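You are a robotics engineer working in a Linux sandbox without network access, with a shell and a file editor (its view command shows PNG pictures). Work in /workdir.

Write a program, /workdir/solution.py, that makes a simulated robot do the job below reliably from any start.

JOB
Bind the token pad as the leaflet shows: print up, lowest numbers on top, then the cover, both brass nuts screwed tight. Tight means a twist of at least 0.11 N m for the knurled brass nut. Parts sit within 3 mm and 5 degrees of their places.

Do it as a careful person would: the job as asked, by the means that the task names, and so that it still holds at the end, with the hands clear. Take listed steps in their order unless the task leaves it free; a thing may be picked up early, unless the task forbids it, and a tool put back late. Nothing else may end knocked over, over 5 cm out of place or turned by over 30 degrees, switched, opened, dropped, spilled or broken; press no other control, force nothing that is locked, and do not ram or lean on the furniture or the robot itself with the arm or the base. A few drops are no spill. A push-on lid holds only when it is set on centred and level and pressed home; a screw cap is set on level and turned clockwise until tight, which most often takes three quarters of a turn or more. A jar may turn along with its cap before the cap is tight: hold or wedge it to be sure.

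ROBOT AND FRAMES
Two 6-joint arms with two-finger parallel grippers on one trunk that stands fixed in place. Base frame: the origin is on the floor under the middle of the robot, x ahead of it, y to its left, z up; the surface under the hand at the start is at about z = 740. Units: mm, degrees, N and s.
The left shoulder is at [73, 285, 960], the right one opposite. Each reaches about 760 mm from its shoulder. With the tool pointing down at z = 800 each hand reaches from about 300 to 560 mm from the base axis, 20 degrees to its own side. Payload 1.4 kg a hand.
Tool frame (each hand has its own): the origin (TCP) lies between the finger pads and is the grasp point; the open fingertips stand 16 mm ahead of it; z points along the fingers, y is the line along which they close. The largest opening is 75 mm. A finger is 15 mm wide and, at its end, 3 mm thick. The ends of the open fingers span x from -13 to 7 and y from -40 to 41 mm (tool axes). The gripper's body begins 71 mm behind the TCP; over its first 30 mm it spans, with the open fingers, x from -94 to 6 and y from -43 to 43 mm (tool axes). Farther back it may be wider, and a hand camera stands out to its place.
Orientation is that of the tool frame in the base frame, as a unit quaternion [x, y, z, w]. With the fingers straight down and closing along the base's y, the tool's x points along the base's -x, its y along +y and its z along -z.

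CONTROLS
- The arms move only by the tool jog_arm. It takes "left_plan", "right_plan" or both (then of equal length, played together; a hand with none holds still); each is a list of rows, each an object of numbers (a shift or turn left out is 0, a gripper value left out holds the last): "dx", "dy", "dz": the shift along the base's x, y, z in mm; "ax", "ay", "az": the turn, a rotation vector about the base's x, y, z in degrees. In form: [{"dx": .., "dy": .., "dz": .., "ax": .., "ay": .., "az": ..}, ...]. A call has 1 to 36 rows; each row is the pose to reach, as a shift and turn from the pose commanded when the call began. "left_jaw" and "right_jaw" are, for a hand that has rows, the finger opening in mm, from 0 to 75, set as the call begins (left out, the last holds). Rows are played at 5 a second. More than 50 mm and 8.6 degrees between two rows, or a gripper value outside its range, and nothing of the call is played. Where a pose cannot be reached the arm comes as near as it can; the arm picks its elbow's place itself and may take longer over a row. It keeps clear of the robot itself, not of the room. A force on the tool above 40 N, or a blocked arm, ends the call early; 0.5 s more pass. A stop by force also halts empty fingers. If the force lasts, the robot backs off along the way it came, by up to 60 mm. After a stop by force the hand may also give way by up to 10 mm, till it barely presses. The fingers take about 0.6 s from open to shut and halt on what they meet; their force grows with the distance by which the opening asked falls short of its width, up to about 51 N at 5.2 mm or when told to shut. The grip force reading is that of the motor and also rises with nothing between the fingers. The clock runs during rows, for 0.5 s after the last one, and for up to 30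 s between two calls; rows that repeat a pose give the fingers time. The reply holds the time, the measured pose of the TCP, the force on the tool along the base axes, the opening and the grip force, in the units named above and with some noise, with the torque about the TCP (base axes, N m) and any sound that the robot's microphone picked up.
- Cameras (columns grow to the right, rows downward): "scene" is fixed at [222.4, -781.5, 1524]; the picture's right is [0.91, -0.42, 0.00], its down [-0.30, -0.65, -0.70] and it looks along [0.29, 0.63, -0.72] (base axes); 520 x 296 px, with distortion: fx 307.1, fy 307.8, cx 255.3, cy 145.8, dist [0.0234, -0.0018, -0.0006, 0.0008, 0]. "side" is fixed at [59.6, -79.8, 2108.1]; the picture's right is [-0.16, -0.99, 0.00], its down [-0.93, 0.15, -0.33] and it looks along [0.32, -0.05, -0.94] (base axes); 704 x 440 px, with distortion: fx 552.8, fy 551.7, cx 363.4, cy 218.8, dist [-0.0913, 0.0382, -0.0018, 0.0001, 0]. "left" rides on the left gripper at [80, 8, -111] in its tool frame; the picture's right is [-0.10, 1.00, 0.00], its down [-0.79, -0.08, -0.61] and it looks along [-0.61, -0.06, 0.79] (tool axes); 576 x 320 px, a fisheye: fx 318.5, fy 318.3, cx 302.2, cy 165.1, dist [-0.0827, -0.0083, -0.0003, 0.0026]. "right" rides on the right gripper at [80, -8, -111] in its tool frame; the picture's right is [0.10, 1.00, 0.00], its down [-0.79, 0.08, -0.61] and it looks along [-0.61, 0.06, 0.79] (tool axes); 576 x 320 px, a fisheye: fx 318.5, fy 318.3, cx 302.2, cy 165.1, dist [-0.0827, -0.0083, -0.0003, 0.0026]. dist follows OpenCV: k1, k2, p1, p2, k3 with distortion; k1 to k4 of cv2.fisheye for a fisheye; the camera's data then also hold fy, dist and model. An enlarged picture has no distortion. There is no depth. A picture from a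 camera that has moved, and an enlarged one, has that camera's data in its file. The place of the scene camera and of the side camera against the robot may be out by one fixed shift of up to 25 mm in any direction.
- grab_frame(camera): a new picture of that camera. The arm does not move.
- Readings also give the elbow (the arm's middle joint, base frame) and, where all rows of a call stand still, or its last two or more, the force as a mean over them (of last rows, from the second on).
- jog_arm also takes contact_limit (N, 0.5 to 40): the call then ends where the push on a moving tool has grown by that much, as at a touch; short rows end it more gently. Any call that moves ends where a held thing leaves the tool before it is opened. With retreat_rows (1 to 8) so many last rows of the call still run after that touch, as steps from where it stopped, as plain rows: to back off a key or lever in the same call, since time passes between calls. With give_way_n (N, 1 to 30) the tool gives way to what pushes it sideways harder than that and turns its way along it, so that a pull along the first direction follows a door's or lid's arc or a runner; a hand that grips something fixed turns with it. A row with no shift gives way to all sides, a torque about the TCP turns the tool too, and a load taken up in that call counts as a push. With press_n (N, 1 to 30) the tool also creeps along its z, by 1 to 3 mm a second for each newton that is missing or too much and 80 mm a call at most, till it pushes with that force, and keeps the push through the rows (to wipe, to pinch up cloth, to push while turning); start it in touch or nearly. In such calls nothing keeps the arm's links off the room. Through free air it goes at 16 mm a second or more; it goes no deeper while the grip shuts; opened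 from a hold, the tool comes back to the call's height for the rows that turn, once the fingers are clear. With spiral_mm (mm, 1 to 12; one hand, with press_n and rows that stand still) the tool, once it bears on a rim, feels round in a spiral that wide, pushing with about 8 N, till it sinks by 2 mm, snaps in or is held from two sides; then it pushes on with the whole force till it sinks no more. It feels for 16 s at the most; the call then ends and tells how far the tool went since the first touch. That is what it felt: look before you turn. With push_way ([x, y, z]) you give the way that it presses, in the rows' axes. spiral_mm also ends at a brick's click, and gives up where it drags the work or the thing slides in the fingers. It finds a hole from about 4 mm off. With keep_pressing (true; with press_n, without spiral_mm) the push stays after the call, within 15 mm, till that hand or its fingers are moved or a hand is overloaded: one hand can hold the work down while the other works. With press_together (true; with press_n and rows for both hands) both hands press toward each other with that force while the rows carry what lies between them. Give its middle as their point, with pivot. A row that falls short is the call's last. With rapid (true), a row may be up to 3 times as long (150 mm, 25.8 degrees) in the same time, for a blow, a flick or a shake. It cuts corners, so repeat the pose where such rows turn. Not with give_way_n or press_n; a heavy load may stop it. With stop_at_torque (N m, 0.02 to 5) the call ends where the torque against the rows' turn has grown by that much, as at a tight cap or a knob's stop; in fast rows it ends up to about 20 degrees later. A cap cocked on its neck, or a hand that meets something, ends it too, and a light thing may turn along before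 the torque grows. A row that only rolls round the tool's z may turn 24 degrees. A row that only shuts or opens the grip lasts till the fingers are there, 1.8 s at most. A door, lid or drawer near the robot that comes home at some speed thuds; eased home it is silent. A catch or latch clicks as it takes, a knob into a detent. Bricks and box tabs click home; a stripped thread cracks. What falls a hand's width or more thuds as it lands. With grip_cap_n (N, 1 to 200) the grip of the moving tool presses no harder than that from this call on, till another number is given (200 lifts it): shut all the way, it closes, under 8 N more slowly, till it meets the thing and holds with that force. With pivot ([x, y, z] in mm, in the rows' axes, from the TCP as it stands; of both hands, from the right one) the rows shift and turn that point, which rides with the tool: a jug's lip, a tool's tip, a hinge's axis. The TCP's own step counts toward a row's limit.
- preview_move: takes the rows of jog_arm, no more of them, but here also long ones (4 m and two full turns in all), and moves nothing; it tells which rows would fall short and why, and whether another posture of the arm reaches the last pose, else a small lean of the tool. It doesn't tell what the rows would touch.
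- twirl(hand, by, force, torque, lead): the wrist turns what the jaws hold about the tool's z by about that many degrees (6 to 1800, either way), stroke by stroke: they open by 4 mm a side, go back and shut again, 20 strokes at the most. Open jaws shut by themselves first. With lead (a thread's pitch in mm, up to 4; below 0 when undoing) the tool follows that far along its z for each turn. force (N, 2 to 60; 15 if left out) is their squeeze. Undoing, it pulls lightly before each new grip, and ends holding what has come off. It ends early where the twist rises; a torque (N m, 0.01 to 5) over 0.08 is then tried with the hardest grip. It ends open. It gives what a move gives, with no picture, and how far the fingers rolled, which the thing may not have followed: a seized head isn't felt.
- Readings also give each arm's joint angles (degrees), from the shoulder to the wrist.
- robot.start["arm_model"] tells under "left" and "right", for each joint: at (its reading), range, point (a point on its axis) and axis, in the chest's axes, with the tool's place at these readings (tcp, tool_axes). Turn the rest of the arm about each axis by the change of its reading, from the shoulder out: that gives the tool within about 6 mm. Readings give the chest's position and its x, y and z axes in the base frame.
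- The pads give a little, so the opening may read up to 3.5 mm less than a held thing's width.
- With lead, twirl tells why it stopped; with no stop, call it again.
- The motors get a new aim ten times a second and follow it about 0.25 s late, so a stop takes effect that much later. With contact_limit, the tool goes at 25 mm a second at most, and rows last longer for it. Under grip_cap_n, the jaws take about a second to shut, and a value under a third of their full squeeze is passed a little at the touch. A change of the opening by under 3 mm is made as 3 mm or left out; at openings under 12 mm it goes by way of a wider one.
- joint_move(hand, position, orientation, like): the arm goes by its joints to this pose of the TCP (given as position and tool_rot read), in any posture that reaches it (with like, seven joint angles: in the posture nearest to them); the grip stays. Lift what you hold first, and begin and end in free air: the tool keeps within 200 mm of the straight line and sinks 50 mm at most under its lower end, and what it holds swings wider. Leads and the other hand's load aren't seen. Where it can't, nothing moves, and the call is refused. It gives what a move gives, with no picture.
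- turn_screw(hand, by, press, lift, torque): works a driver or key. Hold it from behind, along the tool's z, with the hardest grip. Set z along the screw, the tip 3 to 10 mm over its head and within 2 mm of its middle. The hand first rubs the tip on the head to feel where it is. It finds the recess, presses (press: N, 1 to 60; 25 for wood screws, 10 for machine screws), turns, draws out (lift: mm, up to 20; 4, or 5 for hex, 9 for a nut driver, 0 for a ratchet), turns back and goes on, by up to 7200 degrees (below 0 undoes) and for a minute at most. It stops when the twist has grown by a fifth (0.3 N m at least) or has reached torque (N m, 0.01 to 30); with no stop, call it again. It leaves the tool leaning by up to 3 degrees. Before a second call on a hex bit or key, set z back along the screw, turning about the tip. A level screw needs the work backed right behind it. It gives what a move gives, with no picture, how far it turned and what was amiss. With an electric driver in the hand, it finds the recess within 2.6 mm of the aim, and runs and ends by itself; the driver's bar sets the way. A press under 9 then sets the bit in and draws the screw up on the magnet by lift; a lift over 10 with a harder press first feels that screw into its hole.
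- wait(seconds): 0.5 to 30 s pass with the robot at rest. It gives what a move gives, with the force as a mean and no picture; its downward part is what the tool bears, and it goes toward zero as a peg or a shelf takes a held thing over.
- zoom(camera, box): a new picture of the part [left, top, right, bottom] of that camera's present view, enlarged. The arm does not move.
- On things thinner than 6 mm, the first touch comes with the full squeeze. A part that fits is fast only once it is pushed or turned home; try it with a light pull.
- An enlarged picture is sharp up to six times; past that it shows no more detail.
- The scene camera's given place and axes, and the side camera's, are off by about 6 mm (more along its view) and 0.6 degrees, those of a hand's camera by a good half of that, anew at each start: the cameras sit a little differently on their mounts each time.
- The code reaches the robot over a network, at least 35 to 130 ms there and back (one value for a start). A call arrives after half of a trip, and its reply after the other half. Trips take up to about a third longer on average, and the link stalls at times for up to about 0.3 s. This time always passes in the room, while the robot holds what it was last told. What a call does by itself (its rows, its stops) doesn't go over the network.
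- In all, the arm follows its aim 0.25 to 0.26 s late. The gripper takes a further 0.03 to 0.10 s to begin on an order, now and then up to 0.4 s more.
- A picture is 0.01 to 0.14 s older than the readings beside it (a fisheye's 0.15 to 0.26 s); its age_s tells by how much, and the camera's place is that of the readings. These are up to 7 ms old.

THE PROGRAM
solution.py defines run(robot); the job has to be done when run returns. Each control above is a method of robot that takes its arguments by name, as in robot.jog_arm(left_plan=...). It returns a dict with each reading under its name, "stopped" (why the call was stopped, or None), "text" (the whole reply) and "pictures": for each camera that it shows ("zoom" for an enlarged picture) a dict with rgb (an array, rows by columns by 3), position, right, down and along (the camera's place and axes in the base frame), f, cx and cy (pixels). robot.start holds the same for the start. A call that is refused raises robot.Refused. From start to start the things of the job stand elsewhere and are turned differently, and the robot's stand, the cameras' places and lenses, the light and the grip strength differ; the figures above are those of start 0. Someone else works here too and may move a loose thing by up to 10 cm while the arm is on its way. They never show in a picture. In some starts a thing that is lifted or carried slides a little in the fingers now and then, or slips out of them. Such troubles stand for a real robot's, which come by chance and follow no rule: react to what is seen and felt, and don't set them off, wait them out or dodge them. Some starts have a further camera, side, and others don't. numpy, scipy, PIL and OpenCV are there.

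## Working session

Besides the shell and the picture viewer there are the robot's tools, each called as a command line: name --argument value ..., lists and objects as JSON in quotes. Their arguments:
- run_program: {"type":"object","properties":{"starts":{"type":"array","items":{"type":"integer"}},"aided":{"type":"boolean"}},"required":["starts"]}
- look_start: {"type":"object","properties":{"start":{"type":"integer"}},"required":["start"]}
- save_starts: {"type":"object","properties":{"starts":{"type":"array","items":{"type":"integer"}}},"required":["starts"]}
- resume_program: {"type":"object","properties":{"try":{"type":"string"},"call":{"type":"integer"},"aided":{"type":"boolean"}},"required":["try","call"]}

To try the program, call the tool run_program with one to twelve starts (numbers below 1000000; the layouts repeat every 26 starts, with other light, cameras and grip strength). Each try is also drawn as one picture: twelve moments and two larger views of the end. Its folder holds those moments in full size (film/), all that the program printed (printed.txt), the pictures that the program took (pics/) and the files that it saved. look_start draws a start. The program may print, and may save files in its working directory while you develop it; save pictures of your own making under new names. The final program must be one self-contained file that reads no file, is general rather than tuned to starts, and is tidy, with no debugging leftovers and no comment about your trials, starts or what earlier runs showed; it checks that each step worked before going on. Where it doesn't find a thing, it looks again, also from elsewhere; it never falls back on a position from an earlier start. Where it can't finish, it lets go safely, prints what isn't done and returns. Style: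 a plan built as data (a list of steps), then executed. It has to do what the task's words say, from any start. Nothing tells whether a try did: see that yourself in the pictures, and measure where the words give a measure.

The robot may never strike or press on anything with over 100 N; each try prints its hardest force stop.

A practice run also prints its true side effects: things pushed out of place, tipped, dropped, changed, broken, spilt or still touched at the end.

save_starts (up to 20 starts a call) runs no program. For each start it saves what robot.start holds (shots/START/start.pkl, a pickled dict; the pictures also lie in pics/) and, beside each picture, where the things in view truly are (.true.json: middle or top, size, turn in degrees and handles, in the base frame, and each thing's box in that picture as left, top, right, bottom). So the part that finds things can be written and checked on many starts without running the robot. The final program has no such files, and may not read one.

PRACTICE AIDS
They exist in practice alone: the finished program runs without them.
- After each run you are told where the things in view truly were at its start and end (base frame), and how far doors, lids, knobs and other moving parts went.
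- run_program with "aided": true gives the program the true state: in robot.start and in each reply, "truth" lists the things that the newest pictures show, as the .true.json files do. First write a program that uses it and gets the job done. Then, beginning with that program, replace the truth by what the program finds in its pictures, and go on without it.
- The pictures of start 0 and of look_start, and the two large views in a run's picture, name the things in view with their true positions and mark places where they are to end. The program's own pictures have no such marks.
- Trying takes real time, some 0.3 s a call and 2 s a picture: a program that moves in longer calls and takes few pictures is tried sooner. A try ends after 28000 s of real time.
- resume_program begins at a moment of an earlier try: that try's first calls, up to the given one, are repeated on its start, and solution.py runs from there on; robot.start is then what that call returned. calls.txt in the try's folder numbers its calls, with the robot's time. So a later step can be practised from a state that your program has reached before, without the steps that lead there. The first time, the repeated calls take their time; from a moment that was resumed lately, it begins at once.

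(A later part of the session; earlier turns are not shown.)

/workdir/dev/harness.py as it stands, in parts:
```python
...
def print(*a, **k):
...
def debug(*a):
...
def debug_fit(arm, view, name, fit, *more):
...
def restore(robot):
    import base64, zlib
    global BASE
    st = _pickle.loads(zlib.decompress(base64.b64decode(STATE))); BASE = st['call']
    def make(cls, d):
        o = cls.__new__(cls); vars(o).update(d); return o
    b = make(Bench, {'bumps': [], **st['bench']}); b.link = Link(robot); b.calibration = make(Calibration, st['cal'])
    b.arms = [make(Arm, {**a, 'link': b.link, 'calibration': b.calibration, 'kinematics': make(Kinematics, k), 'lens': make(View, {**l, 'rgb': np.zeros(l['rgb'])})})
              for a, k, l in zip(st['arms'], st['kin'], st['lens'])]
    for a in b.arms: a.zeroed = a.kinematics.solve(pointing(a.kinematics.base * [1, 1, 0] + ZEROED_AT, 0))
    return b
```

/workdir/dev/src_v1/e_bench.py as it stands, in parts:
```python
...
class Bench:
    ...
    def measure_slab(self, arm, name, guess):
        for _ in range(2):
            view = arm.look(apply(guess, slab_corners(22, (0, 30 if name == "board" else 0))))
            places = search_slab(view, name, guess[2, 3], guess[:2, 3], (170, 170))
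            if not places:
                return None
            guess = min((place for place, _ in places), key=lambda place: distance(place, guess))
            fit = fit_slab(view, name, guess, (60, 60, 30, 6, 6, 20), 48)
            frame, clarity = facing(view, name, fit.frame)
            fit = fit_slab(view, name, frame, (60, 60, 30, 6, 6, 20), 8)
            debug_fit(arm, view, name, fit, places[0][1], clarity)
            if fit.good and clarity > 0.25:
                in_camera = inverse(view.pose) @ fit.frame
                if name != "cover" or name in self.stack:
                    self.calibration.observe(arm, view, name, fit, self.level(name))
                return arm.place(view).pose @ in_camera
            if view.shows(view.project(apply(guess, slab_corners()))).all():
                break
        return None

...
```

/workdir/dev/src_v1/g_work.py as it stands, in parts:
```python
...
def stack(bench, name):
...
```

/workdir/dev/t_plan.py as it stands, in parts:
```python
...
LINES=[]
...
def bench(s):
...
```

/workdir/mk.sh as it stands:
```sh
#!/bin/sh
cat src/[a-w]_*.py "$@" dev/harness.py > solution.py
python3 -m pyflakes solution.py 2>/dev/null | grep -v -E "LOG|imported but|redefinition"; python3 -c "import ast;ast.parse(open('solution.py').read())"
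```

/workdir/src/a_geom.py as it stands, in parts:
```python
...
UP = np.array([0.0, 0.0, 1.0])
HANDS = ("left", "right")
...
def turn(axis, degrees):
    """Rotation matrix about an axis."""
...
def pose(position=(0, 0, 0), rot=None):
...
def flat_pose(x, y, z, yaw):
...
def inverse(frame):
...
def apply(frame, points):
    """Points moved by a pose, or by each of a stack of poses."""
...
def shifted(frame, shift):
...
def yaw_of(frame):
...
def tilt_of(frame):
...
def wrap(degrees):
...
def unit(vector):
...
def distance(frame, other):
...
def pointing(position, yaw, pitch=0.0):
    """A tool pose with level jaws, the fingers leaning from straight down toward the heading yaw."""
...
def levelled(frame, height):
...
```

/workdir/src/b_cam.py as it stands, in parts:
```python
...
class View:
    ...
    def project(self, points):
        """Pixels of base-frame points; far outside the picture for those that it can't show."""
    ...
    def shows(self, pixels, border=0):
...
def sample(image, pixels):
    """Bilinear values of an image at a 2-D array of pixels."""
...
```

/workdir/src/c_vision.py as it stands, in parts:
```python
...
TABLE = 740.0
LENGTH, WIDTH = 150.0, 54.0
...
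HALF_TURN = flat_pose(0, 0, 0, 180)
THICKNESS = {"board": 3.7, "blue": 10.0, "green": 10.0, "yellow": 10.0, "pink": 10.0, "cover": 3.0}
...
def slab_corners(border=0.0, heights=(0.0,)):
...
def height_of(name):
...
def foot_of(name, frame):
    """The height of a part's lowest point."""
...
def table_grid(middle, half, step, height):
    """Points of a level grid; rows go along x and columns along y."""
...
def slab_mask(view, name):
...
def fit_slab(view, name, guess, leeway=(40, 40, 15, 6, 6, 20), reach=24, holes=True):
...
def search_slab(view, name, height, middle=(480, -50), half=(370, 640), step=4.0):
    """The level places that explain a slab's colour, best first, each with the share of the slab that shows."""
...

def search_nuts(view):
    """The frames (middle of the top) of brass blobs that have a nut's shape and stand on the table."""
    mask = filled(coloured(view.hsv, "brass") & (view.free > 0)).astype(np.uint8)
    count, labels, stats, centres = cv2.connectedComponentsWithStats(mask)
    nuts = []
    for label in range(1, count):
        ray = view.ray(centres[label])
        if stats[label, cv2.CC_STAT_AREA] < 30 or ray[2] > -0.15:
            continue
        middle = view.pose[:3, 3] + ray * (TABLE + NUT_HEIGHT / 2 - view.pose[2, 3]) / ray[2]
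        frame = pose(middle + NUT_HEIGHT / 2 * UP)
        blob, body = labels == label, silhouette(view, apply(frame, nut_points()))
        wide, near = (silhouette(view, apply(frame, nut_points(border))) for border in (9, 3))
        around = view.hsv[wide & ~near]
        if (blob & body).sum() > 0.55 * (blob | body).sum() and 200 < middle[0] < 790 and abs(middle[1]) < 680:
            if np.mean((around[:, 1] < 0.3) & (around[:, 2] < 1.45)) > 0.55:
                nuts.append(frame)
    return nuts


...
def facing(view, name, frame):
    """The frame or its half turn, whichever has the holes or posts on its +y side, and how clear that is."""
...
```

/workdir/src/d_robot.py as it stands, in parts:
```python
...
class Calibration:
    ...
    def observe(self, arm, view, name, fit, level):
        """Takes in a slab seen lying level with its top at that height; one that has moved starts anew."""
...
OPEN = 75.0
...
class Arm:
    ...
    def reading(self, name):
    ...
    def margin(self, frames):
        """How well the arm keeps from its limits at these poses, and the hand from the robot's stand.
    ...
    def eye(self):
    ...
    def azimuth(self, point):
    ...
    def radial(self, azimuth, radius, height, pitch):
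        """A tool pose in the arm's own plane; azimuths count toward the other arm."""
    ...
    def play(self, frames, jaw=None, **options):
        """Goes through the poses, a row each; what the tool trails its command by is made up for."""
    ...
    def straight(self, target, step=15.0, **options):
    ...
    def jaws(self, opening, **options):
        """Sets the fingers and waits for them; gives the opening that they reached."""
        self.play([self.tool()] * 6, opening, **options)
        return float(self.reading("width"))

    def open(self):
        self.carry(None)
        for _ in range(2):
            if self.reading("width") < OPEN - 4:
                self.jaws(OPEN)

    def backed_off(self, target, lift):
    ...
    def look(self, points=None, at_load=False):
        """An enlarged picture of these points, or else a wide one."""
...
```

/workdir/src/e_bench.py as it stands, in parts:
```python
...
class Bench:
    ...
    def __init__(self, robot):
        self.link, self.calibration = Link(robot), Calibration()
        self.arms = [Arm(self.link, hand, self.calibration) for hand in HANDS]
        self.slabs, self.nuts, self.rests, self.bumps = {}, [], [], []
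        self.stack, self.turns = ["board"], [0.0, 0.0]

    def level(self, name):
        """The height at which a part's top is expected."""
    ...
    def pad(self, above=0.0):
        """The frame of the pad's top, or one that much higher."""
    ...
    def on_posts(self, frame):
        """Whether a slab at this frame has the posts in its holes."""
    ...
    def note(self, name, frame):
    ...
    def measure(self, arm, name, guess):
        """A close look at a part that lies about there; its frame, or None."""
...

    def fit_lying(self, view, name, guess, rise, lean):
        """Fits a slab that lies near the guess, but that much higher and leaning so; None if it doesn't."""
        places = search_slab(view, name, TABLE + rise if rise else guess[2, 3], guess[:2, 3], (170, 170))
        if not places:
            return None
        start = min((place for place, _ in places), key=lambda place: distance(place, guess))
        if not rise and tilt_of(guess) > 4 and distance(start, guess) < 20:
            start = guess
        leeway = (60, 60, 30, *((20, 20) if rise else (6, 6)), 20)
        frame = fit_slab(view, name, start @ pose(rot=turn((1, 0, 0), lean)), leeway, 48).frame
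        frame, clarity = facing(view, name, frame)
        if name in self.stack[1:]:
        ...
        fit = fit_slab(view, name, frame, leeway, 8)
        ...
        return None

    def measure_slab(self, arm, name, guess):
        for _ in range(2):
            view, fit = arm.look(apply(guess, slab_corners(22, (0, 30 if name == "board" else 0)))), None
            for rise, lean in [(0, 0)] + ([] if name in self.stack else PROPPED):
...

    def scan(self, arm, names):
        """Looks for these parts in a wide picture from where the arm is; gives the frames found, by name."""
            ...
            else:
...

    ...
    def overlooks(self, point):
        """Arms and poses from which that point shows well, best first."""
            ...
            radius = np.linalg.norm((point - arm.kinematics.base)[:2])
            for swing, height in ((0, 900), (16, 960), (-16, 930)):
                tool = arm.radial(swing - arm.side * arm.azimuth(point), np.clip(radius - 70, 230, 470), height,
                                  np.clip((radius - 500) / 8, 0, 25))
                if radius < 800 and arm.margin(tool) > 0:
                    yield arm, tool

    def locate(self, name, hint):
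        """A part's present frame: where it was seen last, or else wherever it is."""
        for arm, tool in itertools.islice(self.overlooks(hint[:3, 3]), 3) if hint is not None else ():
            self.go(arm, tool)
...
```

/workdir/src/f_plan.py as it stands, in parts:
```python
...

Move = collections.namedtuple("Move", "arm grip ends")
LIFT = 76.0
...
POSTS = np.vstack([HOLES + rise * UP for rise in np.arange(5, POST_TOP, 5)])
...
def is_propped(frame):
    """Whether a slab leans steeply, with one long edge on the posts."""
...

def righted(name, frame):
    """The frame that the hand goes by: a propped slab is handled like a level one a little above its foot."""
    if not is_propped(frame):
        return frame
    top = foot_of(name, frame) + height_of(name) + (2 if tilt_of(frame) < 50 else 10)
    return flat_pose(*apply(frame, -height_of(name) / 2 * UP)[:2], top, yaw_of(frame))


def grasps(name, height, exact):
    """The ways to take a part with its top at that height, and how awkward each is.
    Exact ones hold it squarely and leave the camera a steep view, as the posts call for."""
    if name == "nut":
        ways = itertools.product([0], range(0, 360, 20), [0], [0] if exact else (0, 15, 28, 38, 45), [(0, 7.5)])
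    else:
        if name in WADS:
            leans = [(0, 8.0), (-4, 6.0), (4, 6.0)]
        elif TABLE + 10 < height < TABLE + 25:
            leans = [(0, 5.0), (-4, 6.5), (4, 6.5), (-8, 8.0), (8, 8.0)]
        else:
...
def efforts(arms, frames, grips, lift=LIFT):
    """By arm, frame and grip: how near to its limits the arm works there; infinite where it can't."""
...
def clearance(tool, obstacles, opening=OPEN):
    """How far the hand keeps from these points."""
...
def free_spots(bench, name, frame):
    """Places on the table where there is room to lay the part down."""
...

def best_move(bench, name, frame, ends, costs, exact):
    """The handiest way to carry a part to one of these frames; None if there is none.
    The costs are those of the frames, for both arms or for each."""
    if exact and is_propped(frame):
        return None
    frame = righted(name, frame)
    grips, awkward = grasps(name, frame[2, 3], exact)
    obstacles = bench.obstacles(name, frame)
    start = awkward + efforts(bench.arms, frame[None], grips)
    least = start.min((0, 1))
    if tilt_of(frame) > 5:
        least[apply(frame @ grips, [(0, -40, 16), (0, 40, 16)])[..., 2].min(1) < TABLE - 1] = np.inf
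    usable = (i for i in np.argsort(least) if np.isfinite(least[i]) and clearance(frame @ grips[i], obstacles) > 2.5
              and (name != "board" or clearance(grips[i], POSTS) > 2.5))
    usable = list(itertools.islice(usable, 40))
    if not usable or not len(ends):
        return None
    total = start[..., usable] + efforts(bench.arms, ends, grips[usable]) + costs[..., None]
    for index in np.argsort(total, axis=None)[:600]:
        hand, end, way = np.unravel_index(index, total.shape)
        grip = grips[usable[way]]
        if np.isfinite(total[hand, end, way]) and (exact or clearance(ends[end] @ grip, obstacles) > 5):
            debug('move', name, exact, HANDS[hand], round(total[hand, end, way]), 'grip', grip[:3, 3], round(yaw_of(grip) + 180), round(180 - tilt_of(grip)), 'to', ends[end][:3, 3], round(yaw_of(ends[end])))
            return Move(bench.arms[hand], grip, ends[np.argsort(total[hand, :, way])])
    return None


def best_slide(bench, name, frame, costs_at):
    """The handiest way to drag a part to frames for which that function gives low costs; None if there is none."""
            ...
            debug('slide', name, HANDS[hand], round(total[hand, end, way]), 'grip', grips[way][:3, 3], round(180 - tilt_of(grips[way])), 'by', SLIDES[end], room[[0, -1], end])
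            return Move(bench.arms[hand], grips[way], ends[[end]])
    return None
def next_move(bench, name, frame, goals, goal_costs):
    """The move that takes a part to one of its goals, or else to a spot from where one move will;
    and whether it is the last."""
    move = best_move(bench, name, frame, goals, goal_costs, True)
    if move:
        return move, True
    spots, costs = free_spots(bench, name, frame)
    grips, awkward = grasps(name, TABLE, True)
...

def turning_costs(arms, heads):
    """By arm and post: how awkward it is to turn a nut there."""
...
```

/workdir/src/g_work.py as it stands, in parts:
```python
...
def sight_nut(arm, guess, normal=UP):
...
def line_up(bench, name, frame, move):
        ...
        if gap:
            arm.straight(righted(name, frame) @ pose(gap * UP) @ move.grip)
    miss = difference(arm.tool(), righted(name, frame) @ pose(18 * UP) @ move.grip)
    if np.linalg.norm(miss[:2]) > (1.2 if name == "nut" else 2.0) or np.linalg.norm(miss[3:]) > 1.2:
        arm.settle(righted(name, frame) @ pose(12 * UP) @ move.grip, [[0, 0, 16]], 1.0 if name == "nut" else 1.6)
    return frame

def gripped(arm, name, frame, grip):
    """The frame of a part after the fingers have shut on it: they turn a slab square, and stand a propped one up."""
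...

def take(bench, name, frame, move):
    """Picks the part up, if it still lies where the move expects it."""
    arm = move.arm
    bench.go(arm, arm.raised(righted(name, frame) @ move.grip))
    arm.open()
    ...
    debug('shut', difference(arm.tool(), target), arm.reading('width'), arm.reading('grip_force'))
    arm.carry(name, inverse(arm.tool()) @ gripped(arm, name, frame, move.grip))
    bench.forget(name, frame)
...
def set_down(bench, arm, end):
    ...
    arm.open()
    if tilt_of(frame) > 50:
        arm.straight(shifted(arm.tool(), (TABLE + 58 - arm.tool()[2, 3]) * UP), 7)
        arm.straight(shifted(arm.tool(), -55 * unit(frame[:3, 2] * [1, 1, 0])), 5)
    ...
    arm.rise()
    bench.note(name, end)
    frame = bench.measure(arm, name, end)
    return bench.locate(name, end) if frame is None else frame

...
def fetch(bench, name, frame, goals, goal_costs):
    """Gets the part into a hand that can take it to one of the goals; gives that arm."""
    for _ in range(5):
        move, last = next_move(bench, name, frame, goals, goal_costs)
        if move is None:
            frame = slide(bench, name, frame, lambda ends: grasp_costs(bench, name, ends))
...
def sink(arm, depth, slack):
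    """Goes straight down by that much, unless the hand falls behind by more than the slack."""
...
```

View /workdir/dev/t.png

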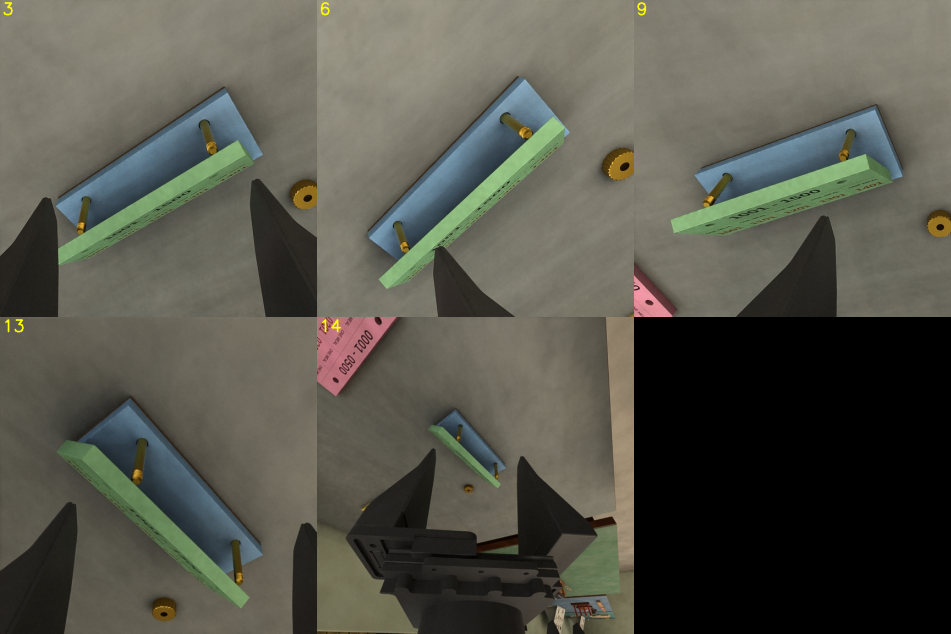

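```bash
cd /workdir && python3 - <<'E'
def sub(f,a,b):
    s=open(f).read(); assert s.count(a)==1,(f,a,s.count(a)); open(f,'w').write(s.replace(a,b))
# ---- vision
sub('src/c_vision.py','''def search_nuts(view):''','''def search_blob(view, name, height, middle):
    """The level place of the largest patch of a slab's colour near there, whatever its shape; or None."""
    grid = table_grid(middle, (130, 130), 2.0, height)
    pixels = view.project(grid)
    own = (sample(slab_mask(view, name) * view.free, pixels) > 0.5) & view.shows(pixels)
    if own.sum() < 300:
        return None
    labels = cv2.connectedComponents(own.astype(np.uint8))[1]
    points = grid[labels == np.bincount(labels[own]).argmax()]
    along = np.linalg.eigh(np.cov(points.T))[1][:, -1]
    return flat_pose(*points.mean(0), np.degrees(np.arctan2(along[1], along[0])))


def print_share(view, frame):
    """How much of a slab's upper face is printed on."""
    pixels = view.project(apply(frame, table_grid((0, 0), (LENGTH / 2 - 5, WIDTH / 2 - 4), 0.5, 0)))
    face = sample(view.smooth, pixels).mean(2).astype(np.uint8)
    ground = cv2.medianBlur(face, 25).astype(float)
    seen = view.shows(pixels) & (sample(view.free, pixels) > 0)
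    return ((abs(face - ground) > 0.2 * ground) & seen).sum() / max(seen.sum(), 1)


def search_nuts(view):''')
s=open('src/e_bench.py').read()
i=s.index('    def fit_lying('); j=s.index('    def scan(')
s=s[:i]+'''    def fit_from(self, view, name, start, tilt):
        """Fits a slab that may be tilted by about so much against that start; None if the picture doesn't bear it out."""
        leeway = (60, 60, 30, tilt, tilt, 20)
        frame, clarity = facing(view, name, fit_slab(view, name, start, leeway, 48).frame)
        if name in self.stack[1:]:
            frame, clarity = (frame if frame[:3, 0] @ self.pad()[:3, 0] > 0 else frame @ HALF_TURN), 1.0
        fit = fit_slab(view, name, frame, leeway, 8)
        debug_fit(self, view, name, fit, tilt, clarity, print_share(view, fit.frame))
        clear = clarity > 0.25 or tilt_of(fit.frame) > 45
        return fit if fit.good and clear and foot_of(name, fit.frame) > TABLE - 8 else None

    def fit_fallen(self, view, name, near):
        """The best fit of a slab that has come to rest on or against the pad, or None."""
        fits = []
        for rise, leans in ((45, (0, -30, 30)), (25, (0, -25, 25)), (33, (-55, 55, -85, 85))):
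            place = search_blob(view, name, TABLE + rise, near[:2, 3])
            for lean in () if place is None else leans:
                start = place @ pose(rot=turn((1, 0, 0), lean))
                if apply(inverse(start), view.pose[:3, 3])[2] > 40:
                    fits.append(self.fit_from(view, name, start, 20))
        return max((fit for fit in fits if fit and fit.support.sum() > 3.3), key=lambda fit: fit.support.sum(), default=None)

    def measure_slab(self, arm, name, guess):
        for _ in range(2):
            view, fit = arm.look(apply(guess, slab_corners(22, (0, 30 if name == "board" else 0)))), None
            places = [place for place, _ in search_slab(view, name, guess[2, 3], guess[:2, 3], (170, 170))]
            nearest = min(places, key=lambda place: distance(place, guess), default=guess)
            guess = guess if tilt_of(guess) > 4 and distance(nearest, guess) < 20 else nearest
            fit = self.fit_from(view, name, guess, 6)
            if name not in self.stack and not (fit and fit.support.sum() > 4):
                fallen = self.fit_fallen(view, name, guess)
                fit = fallen if not fit or fallen and fallen.support.sum() > fit.support.sum() + 0.5 else fit
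            if fit:
                in_camera = inverse(view.pose) @ fit.frame
                self.printed[name] = print_share(view, fit.frame) > 0.03
                if name not in self.stack and self.on_posts(fit.frame):
                    self.calibration.observe(arm, view, name, fit, self.pad(THICKNESS[name])[2, 3])
                elif name != "cover" or name in self.stack:
                    self.calibration.observe(arm, view, name, fit, self.level(name))
                return arm.place(view).pose @ in_camera
            if not places or view.shows(view.project(apply(guess, slab_corners()))).all():
                break
        return None

'''+s[j:]
s=s.replace("view, fit = arm.look(apply(guess, slab_corners(22, (0, 30 if name == \"board\" else 0)))), None","view = arm.look(apply(guess, slab_corners(22, (0, 30 if name == \"board\" else 0))))")
import re
s=re.sub(r'PROPPED = .*\n','',s)
s=s.replace('''        self.stack, self.turns = ["board"], [0.0, 0.0]''','''        self.stack, self.turns, self.printed = ["board"], [0.0, 0.0], {}''')
s=s.replace('''            for swing, height in ((0, 900), (16, 960), (-16, 930)):
                tool = arm.radial(swing - arm.side * arm.azimuth(point), np.clip(radius - 70, 230, 470), height,
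                                  np.clip((radius - 500) / 8, 0, 25))
                if radius < 800 and arm.margin(tool) > 0:
                    yield arm, tool
''','''            tools = [arm.radial(swing - arm.side * arm.azimuth(point), np.clip(radius - 70, 230, 470), height,
                                np.clip((radius - 500) / 8, 0, 25)) for swing, height in ((0, 900), (16, 960), (-16, 930))]
            tools[1:1] = [pointing((*point[:2], 870), arm.azimuth(point) + yaw) for yaw in (-85, 85)]
            yield from ((arm, tool) for tool in tools if radius < 800 and arm.margin(tool) > 0)
''')
s=s.replace("self.overlooks(hint[:3, 3]), 3)","self.overlooks(hint[:3, 3]), 5)")
open('src/e_bench.py','w').write(s)
sub('dev/harness.py',"{'bumps': [],","{'bumps': [], 'printed': {},")

# ---- planning
s=open('src/f_plan.py').read()
i=s.index('def righted('); j=s.index('def grasps(')
s=s[:i]+'''def righted(name, frame):
    """The frame that the hand goes by: a propped slab is handled like a level one a little above its foot."""
    if not is_propped(frame):
        return frame
    top = foot_of(name, frame) + height_of(name) + np.interp(tilt_of(frame), (45, 55, 70, 85), (2, 10, 14, 26))
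    return flat_pose(*apply(frame, -height_of(name) / 2 * UP)[:2], top, yaw_of(frame))


def stances(name, frame):
    """The frames, against a part's own, that its grasps may be set in."""
    yield inverse(frame) @ righted(name, frame)
    if 0.1 < abs(frame[2, 1]) < 0.7:
        way = np.sign(frame[2, 1])
        edge = np.array([0, -way * WIDTH / 2, 0])
        yield pose(edge + [0, 5 * way, 0.35 * height_of(name)], turn((1, 0, 0), -0.8 * way * height_of(name))) @ pose(-edge)


'''+s[j:]
i=s.index('def best_move('); j=s.index('def best_slide(')
s=s[:i]+'''def best_move(bench, name, frame, ends, costs, exact):
    """The handiest way to carry a part to one of these frames; None if there is none.
    The costs are those of the frames, for both arms or for each."""
    obstacles = bench.obstacles(name, frame)
    for stance in () if exact and is_propped(frame) or not len(ends) else stances(name, frame):
        place = frame @ stance
        grips, awkward = grasps(name, place[2, 3], exact)
        start = awkward + efforts(bench.arms, place[None], grips)
        least = start.min((0, 1))
        if tilt_of(place) > 5:
            least[apply(place @ grips, [(0, -40, 16), (0, 40, 16)])[..., 2].min(1) < TABLE - 1] = np.inf
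        if tilt_of(ends[0]) > 90:
            least[((ends[0] @ grips)[:, 2, 2] > -0.2) | ((ends[0] @ grips)[:, 2, 3] < TABLE + 110)] = np.inf
        usable = (i for i in np.argsort(least) if np.isfinite(least[i]) and clearance(place @ grips[i], obstacles) > 2.5
                  and (name != "board" or clearance(grips[i], POSTS) > 2.5))
        usable = list(itertools.islice(usable, 40))
        total = start[..., usable] + efforts(bench.arms, ends, grips[usable]) + costs[..., None] if usable else []
        for index in np.argsort(total, axis=None)[:600]:
            hand, end, way = np.unravel_index(index, total.shape)
            grip = grips[usable[way]]
            if np.isfinite(total[hand, end, way]) and (exact or clearance(ends[end] @ grip, obstacles) > 5):
                debug('move', name, exact, HANDS[hand], round(total[hand, end, way]), 'grip', grip[:3, 3], round(yaw_of(grip) + 180), round(180 - tilt_of(grip)), 'to', ends[end][:3, 3], round(yaw_of(ends[end])), 'stance', round(tilt_of(stance)))
                return Move(bench.arms[hand], stance, grip, ends[np.argsort(total[hand, :, way])])
    return None


'''+s[j:]
s=s.replace('"arm grip ends"','"arm stance grip ends"').replace("Move(bench.arms[hand], grips[way], ends[[end]])","Move(bench.arms[hand], np.eye(4), grips[way], ends[[end]])")
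s=s.replace('''def turning_costs(''','''def overturning(bench, name, frame):
    """A move that stands a slab on its end, leaning so that it falls on its other face; or None."""
    spots, costs = free_spots(bench, name, frame)
    foot = np.array([LENGTH / 2, 0, 0])
    leaning = pose(-foot - THICKNESS[name] * UP, turn((0, 1, 0), 107)) @ pose(-foot)
    for side in (np.eye(4), HALF_TURN):
        move = best_move(bench, name, frame, spots @ leaning @ side, 3 * costs + 0.1 * distance(spots, frame), False)
        if move:
            return move
    return None


def turning_costs(''')
open('src/f_plan.py','w').write(s)

s=open('src/g_work.py').read()
s=s.replace("righted(name, frame) @ pose(gap","frame @ move.stance @ pose(gap").replace("righted(name, frame) @ pose(18","frame @ move.stance @ pose(18").replace("righted(name, frame) @ pose(12","frame @ move.stance @ pose(12").replace("righted(name, frame) @ move.grip","frame @ move.stance @ move.grip")
i=s.index('def gripped('); j=s.index('def take(')
s=s[:i]+'''def gripped(name, frame, move):
    """The frame of a part after the fingers have shut on it: they turn a slab square, or stand a propped one up."""
    if name == "nut":
        seen = sight_nut(move.arm, frame)
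        return frame if seen is None else seen
    width, diagonal = move.arm.reading("width"), np.hypot(WIDTH, THICKNESS[name])
    if width > WIDTH - 1.5 or abs(frame[2, 1]) < 0.1:
        return frame @ move.stance @ pose(rot=turn(UP, 0.7 * wrap(2 * yaw_of(move.grip)) / 2))
    lean = np.degrees(np.arccos(WIDTH / diagonal) + np.arccos(width / diagonal))
    stood = frame @ move.stance @ pose(rot=turn((1, 0, 0), np.copysign(lean, frame[2, 1])))
    return shifted(stood, (foot_of(name, frame) - foot_of(name, stood)) * UP)


'''+s[j:]
s=s.replace("gripped(arm, name, frame, move.grip)","gripped(name, frame, move)")
s=s.replace('''    if not is_propped(frame):
        sink(''','''    if tilt_of(frame) < 16:
        sink(''')
s=s.replace('''    if tilt_of(frame) > 50:
        arm.straight(shifted(arm.tool(), (TABLE + 58''','''    if abs(frame[2, 1]) > 0.75:
        arm.straight(shifted(arm.tool(), (TABLE + 58''')
s=s.replace('''    bench.note(name, end)
    frame = bench.measure(arm, name, end)
''','''    if tilt_of(end) > 90:
        end = levelled(shifted(end, 52 * unit(end[:3, 2] * [1, 1, 0])), TABLE + height_of(name))
    bench.note(name, end)
    frame = bench.measure(arm, name, end)
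''')
s=s.replace('''    for _ in range(5):
        move, last = next_move(bench, name, frame, goals, goal_costs)
''','''    for _ in range(6):
        move, last = next_move(bench, name, frame, goals, goal_costs)
''')
open('src/g_work.py','w').write(s)
sub('src/f_plan.py','''    move = best_move(bench, name, frame, goals, goal_costs, True)
    if move:
        return move, True
''','''    print_up = bench.printed.get(name, True) or tilt_of(frame) > 5
    move = best_move(bench, name, frame, goals, goal_costs, True) if print_up else overturning(bench, name, frame)
    if move:
        return move, print_up
''')
sub('src/d_robot.py','''        self.play([self.tool()] * 6, opening, **options)
''','''        if self.play([self.tool()] * 6, opening, **options):
            self.play([self.tool()] * 6, opening, **options)
''')
sub('src/d_robot.py','''        for _ in range(2):
            if self.reading("width") < OPEN - 4:
                self.jaws(OPEN)
''','''        if self.reading("width") < OPEN - 4:
            self.jaws(OPEN)
''')
E
grep -n "def next_move" -A22 src/f_plan.py | head -40
```

```text
160:def next_move(bench, name, frame, goals, goal_costs):
161-    """The move that takes a part to one of its goals, or else to a spot from where one move will;
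162-    and whether it is the last."""
163-    print_up = bench.printed.get(name, True) or tilt_of(frame) > 5
164-    move = best_move(bench, name, frame, goals, goal_costs, True) if print_up else overturning(bench, name, frame)
165-    if move:
166-        return move, print_up
167-    spots, costs = free_spots(bench, name, frame)
168-    grips, awkward = grasps(name, TABLE, True)
169-    arrival = (efforts(bench.arms, goals, grips) + goal_costs[..., None]).min(1, keepdims=True)
170-    if not np.isfinite(arrival).any():
171-        raise Trouble(f"no hand can take the {name} to the pad")
172-    onward = (awkward + efforts(bench.arms, spots, grips) + arrival).min((0, 2))
173-    onward = np.minimum(onward, 300 + np.linalg.norm(spots[:, :2, 3] - [330, 0], axis=1))
174-    return best_move(bench, name, frame, spots, costs + onward + 0.05 * distance(spots, frame), False), False
175-
176-
177-def overturning(bench, name, frame):
178-    """A move that stands a slab on its end, leaning so that it falls on its other face; or None."""
179-    spots, costs = free_spots(bench, name, frame)
180-    foot = np.array([LENGTH / 2, 0, 0])
181-    leaning = pose(-foot - THICKNESS[name] * UP, turn((0, 1, 0), 107)) @ pose(-foot)
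182-    for side in (np.eye(4), HALF_TURN):
```

```bash
cd /workdir/dev && sed -n 1,30p t_plan.py
```

```text
from common import *
import numpy as np, time
np.set_printoptions(suppress=True,precision=0,linewidth=190)
G=lib('a_geom','b_cam','c_vision','d_robot','e_bench','f_plan'); globals().update(G)
LINES=[]
G['debug']=lambda *a: LINES.append(a)
class R:
    class Refused(Exception): pass
def bench(s):
    d,T=shot(s); r=R(); r.start=d; b=Bench(r)
    for t in T:
        F=flat_pose(*t['centre'][:2],t['foot_top_z'][1],t['yaw']); n=t['name']
        if 'nut' in n: b.note('nut',F)
        elif 'wad' in n: b.note(n.split()[0],F)
        elif 'pad cover' in n: b.note('cover',F)
        elif 'board' in n: b.note('board',levelled(F,743.7))
    return b
if __name__=='__main__':
  for s in range(26):
    b=bench(s); t=time.time(); c=site_costs(b,b.pad()[None])[0]; out=[f'{s:2d} board {b.pad()[:2,3]} cost {c:.0f}']
    if c>30:
        spots,costs=free_spots(b,'board',b.pad()); sc=site_costs(b,spots)
        m=best_move(b,'board',b.pad(),spots,costs+3*sc+0.1*distance(spots,b.pad()),False)
        if m: out.append(f'-> {m.ends[0][:2,3]} turn {wrap(yaw_of(m.ends[0])-yaw_of(b.pad())):.0f} c{site_costs(b,m.ends[:1])[0]:.0f}'); b.slabs['board']=m.ends[0]
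        else: out.append('NO BOARD MOVE')
    post=0
    for name in (*WADS,'cover','nut','nut'):
        F=b.nuts[0] if name=='nut' else b.slabs[name]; o=name[:2]+':'
        for k in range(4):
            goals=np.array([pose(b.heads()[post]+5*UP,turn(UP,y)) for y in range(0,360,20)]) if name=='nut' else b.pad(THICKNESS[name])[None]
```

```bash
cd /workdir/dev && cat > t_flip.py <<'E'
from t_plan import *
b=bench(14); b.slabs['board']=flat_pose(430,-180,743.7,120); rng=np.random.default_rng(0)
for k in range(14):
    F=flat_pose(rng.uniform(280,480),rng.uniform(60,300),750,rng.uniform(0,360)); b.slabs['blue']=F; t=time.time()
    m=overturning(b,'blue',F)
    print(F[:2,3],round(yaw_of(F)),LINES[-1][3:] if m else None,round(time.time()-t,1))
E
python3 t_flip.py | cut -c1-200; python3 t_plan.py | cut -c1-170
```

```text
[407. 125.] 15 ('right', 68, 'grip', array([-46.,   0.,   8.]), 360, 45, 'to', array([450., 102., 812.]), -20, 'stance', 0) 0.8
[283. 255.] -31 ('right', 171, 'grip', array([46., -3.,  8.]), 153, 45, 'to', array([420., 192., 812.]), 160, 'stance', 0) 0.3
[401. 235.] -164 ('right', 93, 'grip', array([46., -0.,  8.]), 180, 45, 'to', array([450., 102., 812.]), 160, 'stance', 0) 0.8
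[467. 256.] 1 ('left', 86, 'grip', array([-44.,   0.,   9.]), 360, 30, 'to', array([289., 352., 812.]), 80, 'stance', 0) 0.8
[451.  68.] -97 ('left', 68, 'grip', array([-46.,   0.,   8.]), 360, 45, 'to', array([337., 226., 812.]), 60, 'stance', 0) 0.8
[315. 267.] -165 None 0.2
[340. 161.] 10 None 0.2
[305. 221.] -127 ('left', 226, 'grip', array([-45.,  -1.,  11.]), 30, 36, 'to', array([289., 292., 812.]), 80, 'stance', 0) 0.1
[403. 152.] -1 ('right', 82, 'grip', array([-46.,   0.,   8.]), 360, 45, 'to', array([450., 102., 812.]), -20, 'stance', 0) 0.8
[476. 225.] -126 ('left', 179, 'grip', array([-45.,  -2.,   9.]), 27, 38, 'to', array([289., 188., 812.]), -80, 'stance', 0) 0.2
[418. 153.] 49 ('left', 61, 'grip', array([-46.,   0.,   8.]), 360, 45, 'to', array([337., 226., 812.]), 60, 'stance', 0) 0.8
[424. 186.] 112 ('right', 108, 'grip', array([-46.,   2.,   8.]), 346, 45, 'to', array([450., 162., 812.]), -20, 'stance', 0) 0.6
[377. 273.] -24 None 0.2
[352. 197.] 116 ('right', 79, 'grip', array([-46.,   0.,   8.]), 360, 45, 'to', array([360., 102., 812.]), -20, 'stance', 0) 0.8
 0 board [ 492. -178.] cost 63 -> [ 490. -210.] turn 177 c0 bl:R45R16 gr:R0 ye:R0 pi:R8 co:R45s-14R0 nu:L38R0 nu:R45R0 6s
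 1 board [453.  80.] cost inf -> [400. 120.] turn 64 c1 bl:L38L0 gr:R10s14L8 ye:L0 pi:R0L0 co:L45L0 nu:L0 nu:L45L0 8s
 2 board [ 316. -337.] cost 24 bl:R0 gr:R0 ye:R8 pi:R45s-27R8 co:R45R0 nu:L28R0 nu:R28R0 7s
 3 board [437. -53.] cost inf -> [430. -60.] turn 92 c0 bl:L38R0 gr:R0 ye:L16 pi:R8 co:R45R0 nu:L0R0 nu:R0 4s
 4 board [ 306. -128.] cost 1 bl:L45s14L16 gr:R16 ye:L8 pi:R10R0 co:R45s-14R0 nu:L0R0 nu:R0 6s
 5 board [401. -98.] cost 0 bl:L38R0 gr:R16 ye:L16 pi:R10R0 co:L38R0 nu:L45R0 nu:R0 5s
 6 board [480. -13.] cost inf -> [430.  60.] turn -112 c0 bl:L8 gr:L16 ye:L0 pi:R16 co:R45s-14L0 nu:L0 nu:R0L0 4s
 7 board [ 545. -218.] cost inf -> [ 430. -210.] turn 78 c0 bl:L47l4s23R0 gr:R0 ye:L20R0 pi:R0 co:L45R0 nu:L0R0 nu:R28R0 7s
 8 board [374. -71.] cost 7 bl:L8 gr:R0R0 ye:L16 pi:R45R0 co:R16 nu:L28R0 nu:R0 4s
 9 board [509. -59.] cost inf -> [400.  30.] turn -59 c0 bl:L16 gr:R0R8 ye:L8 pi:R45s27R16 co:L45L0 nu:R0 nu:R0L0 7s
10 board [ 576. -226.] cost inf -> [ 460. -120.] turn -113 c0 bl:R0 gr:R0 ye:L10R0 pi:R0 co:L45R0 nu:R15R0 nu:R0 5s
11 board [ 426. -150.] cost 12 bl:L45s27R0 gr:R0 ye:L0R0 pi:R8 co:R45R0 nu:L0R0 nu:R38R0 6s
12 board [336.   1.] cost 8 bl:L16 gr:R0R0 ye:L0 pi:R45R0 co:L45L0 nu:R28R0 nu:R0 6s
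13 board [472. -68.] cost inf -> [400. -30.] turn -40 c0 bl:L10L8 gr:R0 ye:R16 pi:R45R0 co:R45s-14R0 nu:L0R0 nu:R0 6s
14 board [ 482. -190.] cost 38 -> [ 460. -180.] turn -147 c0 bl:L45R0 gr:R0 ye:R8 pi:R45s-27R0 co:L45s14R0 nu:R0 nu:R0 7s
15 board [ 400. -106.] cost 9 bl:L45R0 gr:R0R0 ye:L8 pi:R45R0 co:R45s-27R0 nu:R0 nu:R38R0 6s
16 board [519. -85.] cost inf -> [ 460. -270.] turn 136 c0 bl:R16 gr:R0 ye:R0 pi:R16 co:R45s-14R0 nu:L0R0 nu:R45R0 5s
17 board [516. -98.] cost inf -> [400. -90.] turn -81 c0 bl:L16 gr:R0R0 ye:R16 pi:R0 co:R49l7s19R0 nu:L0R0 nu:R0 4s
18 board [434. 162.] cost 13 bl:L38L0 gr:R0L16 ye:R0L0 pi:R45L0 co:R30L0 nu:L0 nu:R28L0 7s
19 board [485.  65.] cost inf -> [430.  60.] turn -168 c0 bl:L38L0 gr:R16 ye:L0 pi:R38L0 co:L45L0 nu:L0 nu:L0 4s
20 board [478. -94.] cost inf -> [ 460. -120.] turn -26 c0 bl:L45s27R0 gr:R0 ye:L0R0 pi:R16 co:R45s-27R0 nu:R0 nu:R0 5s
21 board [463.   4.] cost inf -> [ 430. -240.] turn -109 c0 bl:L30R0 gr:R0 ye:L0R0 pi:R45s-27R0 co:R45R0 nu:L0R0 nu:R0 7s
22 board [ 463. -104.] cost inf -> [430. -90.] turn 56 c0 bl:L38R0 gr:R0 ye:R16 pi:R16 co:R8 nu:L0R0 nu:R0 3s
23 board [424. 137.] cost 15 bl:L16 gr:R0L0 ye:L0 pi:R45s27L0 co:R45s-14L8 nu:L38L0 nu:R0L0 7s
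24 board [ 498. -142.] cost inf -> [ 460. -120.] turn -147 c0 bl:L20R8 gr:R0 ye:R0 pi:R0 co:R45s-14R0 nu:L45R0 nu:R0 5s
25 board [474. 164.] cost inf -> [430. 180.] turn -53 c0 bl:L30L0 gr:R0L0 ye:L45L0 pi:R10L0 co:R45L0 nu:L0 nu:R38L0 9s
```

```bash
cd /workdir && ls && wc -l src/*.py && cat mk.sh && cat dev/xp.py && cat dev/xdrop.py && cat dev/harness.py
```

```text
dev
drop.sh
last.sh
mk.sh
pics
rs.sh
runs
shots
solution.py
src
start0
   174 src/a_geom.py
    44 src/b_cam.py
   409 src/c_vision.py
   375 src/d_robot.py
   198 src/e_bench.py
   204 src/f_plan.py
   254 src/g_work.py
   155 src/h_stack.py
   198 src/i_nuts.py
    44 src/j_main.py
  2055 total
#!/bin/sh
cat src/[a-w]_*.py "$@" dev/harness.py > solution.py
python3 -m pyflakes solution.py 2>/dev/null | grep -v -E "LOG|imported but|redefinition"; python3 -c "import ast;ast.parse(open('solution.py').read())"

SEED, DROPS = 0, dict(blue=2, green=2, yellow=2, pink=2, cover=2)
PLAN = PLAN[:7] + PLAN[-1:]


_settle, _drops, _rng = Arm.settle, collections.Counter(), None
def _dropping(self, target, points, tolerance, tries=10):
    global _rng
    if _rng is None:
        _rng = np.random.default_rng(int(abs(self.link.robot.start['left_position'][0]) * 10) + SEED)
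    if not self.part or _drops[self.part] >= DROPS.get(self.part, 0):
        return _settle(self, target, points, tolerance, tries)
    _drops[self.part] += 1
    _settle(self, target, points, tolerance, 1)
    u = _rng.random()
    shift = np.zeros(3) if u < 0.25 else np.array([*_rng.normal(0, 8, 2), _rng.uniform(0, 15)]) if u < 0.65 else np.array([*_rng.uniform(-45, 45, 2), 15])
    if shift.any(): self.straight(shifted(self.tool(), shift), 8)
    local = (self.tool() @ self.held)[:3, :3].T @ shift
    name = self.part
    self.link.call('jog_arm', **{f'{self.hand}_plan': [{}] * 6, f'{self.hand}_jaw': 75.0})
    self.link.call('jog_arm', **{f'{self.hand}_plan': [{'dz': 25}, {'dz': 50}, {'dz': 50}]})
    r = self.link.robot.grab_frame(camera='scene')
    T = {t['name']: t for t in r['truth']}
    B = T.get('back board')
    for t in r['truth']:
        if name in t['name'] and 'rest' not in t['name'] and B:
            debug('DROP', name, local.round(), '->', (turn(UP, -B['yaw']) @ (np.array(t['centre']) - B['centre'])).round() + [0, 0, 27], 'yaw', round(wrap(t['yaw'] - B['yaw'])), 'tilt', t['tilt'])
    self.straight(self.tool())
Arm.settle = _dropping


# ======== development harness ========
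import pickle as _pickle, time as _time, traceback as _tb
class _Log:
    def __init__(s, robot):
        s._r = robot; s.start = robot.start; s.Refused = robot.Refused; s.log = [('start', {}, s._strip(robot.start))]; s.n = 0
    def _strip(s, r):
        o = {k: v for k, v in r.items() if k != 'pictures'}
        o['pictures'] = {c: {k: v for k, v in p.items() if k != 'rgb'} for c, p in r.get('pictures', {}).items()}
        return o
    def __getattr__(s, name):
        f = getattr(s._r, name)
        def g(**kw):
            s.n += 1
            try:
                r = f(**kw)
            except s.Refused as e:
                s.log.append((name, kw, {'refused': str(e)})); print('REFUSED', s.n, name, e); raise
            s.log.append((name, kw, s._strip(r)))
            for c, p in r.get('pictures', {}).items():
                p['call'] = s.n
            return r
        return g
_run = run
def run(robot):
    L = _Log(robot); globals()['LOG'] = L
    t = _time.time()
    try:
        _run(L)
    except Exception:
        print(_tb.format_exc())
    finally:
        _pickle.dump(L.log, open('log.pkl', 'wb'))
        print('real', round(_time.time() - t), 'calls', L.n)
_dbg = open('dbg.txt', 'w')
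_print = print
def print(*a, **k):
    _print(*a, **k, file=_dbg); _dbg.flush()
    if a and str(a[0]).startswith(('Traceback', 'Trouble', 'real', 'Not done', 'Done')): _print(*a, **k)
np.set_printoptions(suppress=True, precision=2, linewidth=190)
def debug(*a):
    print(LOG.n, *a)
def debug_view(arm, view, hulls):
    LOG.log[-1][2]['view'] = dict(pose=view.pose.copy(), tool=arm.tool(), width=float(arm.reading('width')), cast=view.cast, hand=arm.hand, hulls=hulls)
    view.call = LOG.n
def debug_fit(arm, view, name, fit, *more):
    LOG.log[view.call][2].setdefault('fits', []).append((name, inverse(view.pose) @ fit.frame))
    debug('fit', name, fit.good, fit.support, fit.frame[:3, 3], round(yaw_of(fit.frame), 2), 'tilt', round(tilt_of(fit.frame), 2), np.array(more))
def debug_round(view, frame, targets, score, found, errors):
    LOG.log[view.call][2].setdefault('marks', []).append(targets)
    LOG.log[view.call][2].setdefault('rounds', []).append(inverse(view.pose) @ frame)
    debug('round', frame[:3, 3], 'tilt', round(tilt_of(frame), 2), 'score', round(float(score), 2), 'found', round(found, 2), 'err', round(float(np.median(abs(errors))) if len(errors) else 9, 3))
def checkpoint(b, tag):
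    b.link.call('wait', seconds=0.5)
    state = dict(call=LOG.n + BASE, bench={k: v for k, v in vars(b).items() if k not in ('link', 'arms', 'calibration')}, cal=vars(b.calibration),
                 arms=[{k: v for k, v in vars(a).items() if k not in ('link', 'calibration', 'kinematics', 'lens')} for a in b.arms],
                 kin=[vars(a.kinematics) for a in b.arms], lens=[{**vars(a.lens), 'rgb': a.lens.rgb.shape} for a in b.arms])
    _pickle.dump(state, open(f'ck_{tag}.pkl', 'wb')); debug('CHECKPOINT', tag, state['call'])
BASE = 0
def restore(robot):
    import base64, zlib
    global BASE
    st = _pickle.loads(zlib.decompress(base64.b64decode(STATE))); BASE = st['call']
    def make(cls, d):
        o = cls.__new__(cls); vars(o).update(d); return o
    b = make(Bench, {'bumps': [], 'printed': {}, **st['bench']}); b.link = Link(robot); b.calibration = make(Calibration, st['cal'])
    b.arms = [make(Arm, {**a, 'link': b.link, 'calibration': b.calibration, 'kinematics': make(Kinematics, k), 'lens': make(View, {**l, 'rgb': np.zeros(l['rgb'])})})
              for a, k, l in zip(st['arms'], st['kin'], st['lens'])]
    for a in b.arms: a.zeroed = a.kinematics.solve(pointing(a.kinematics.base * [1, 1, 0] + ZEROED_AT, 0))
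    return b
```

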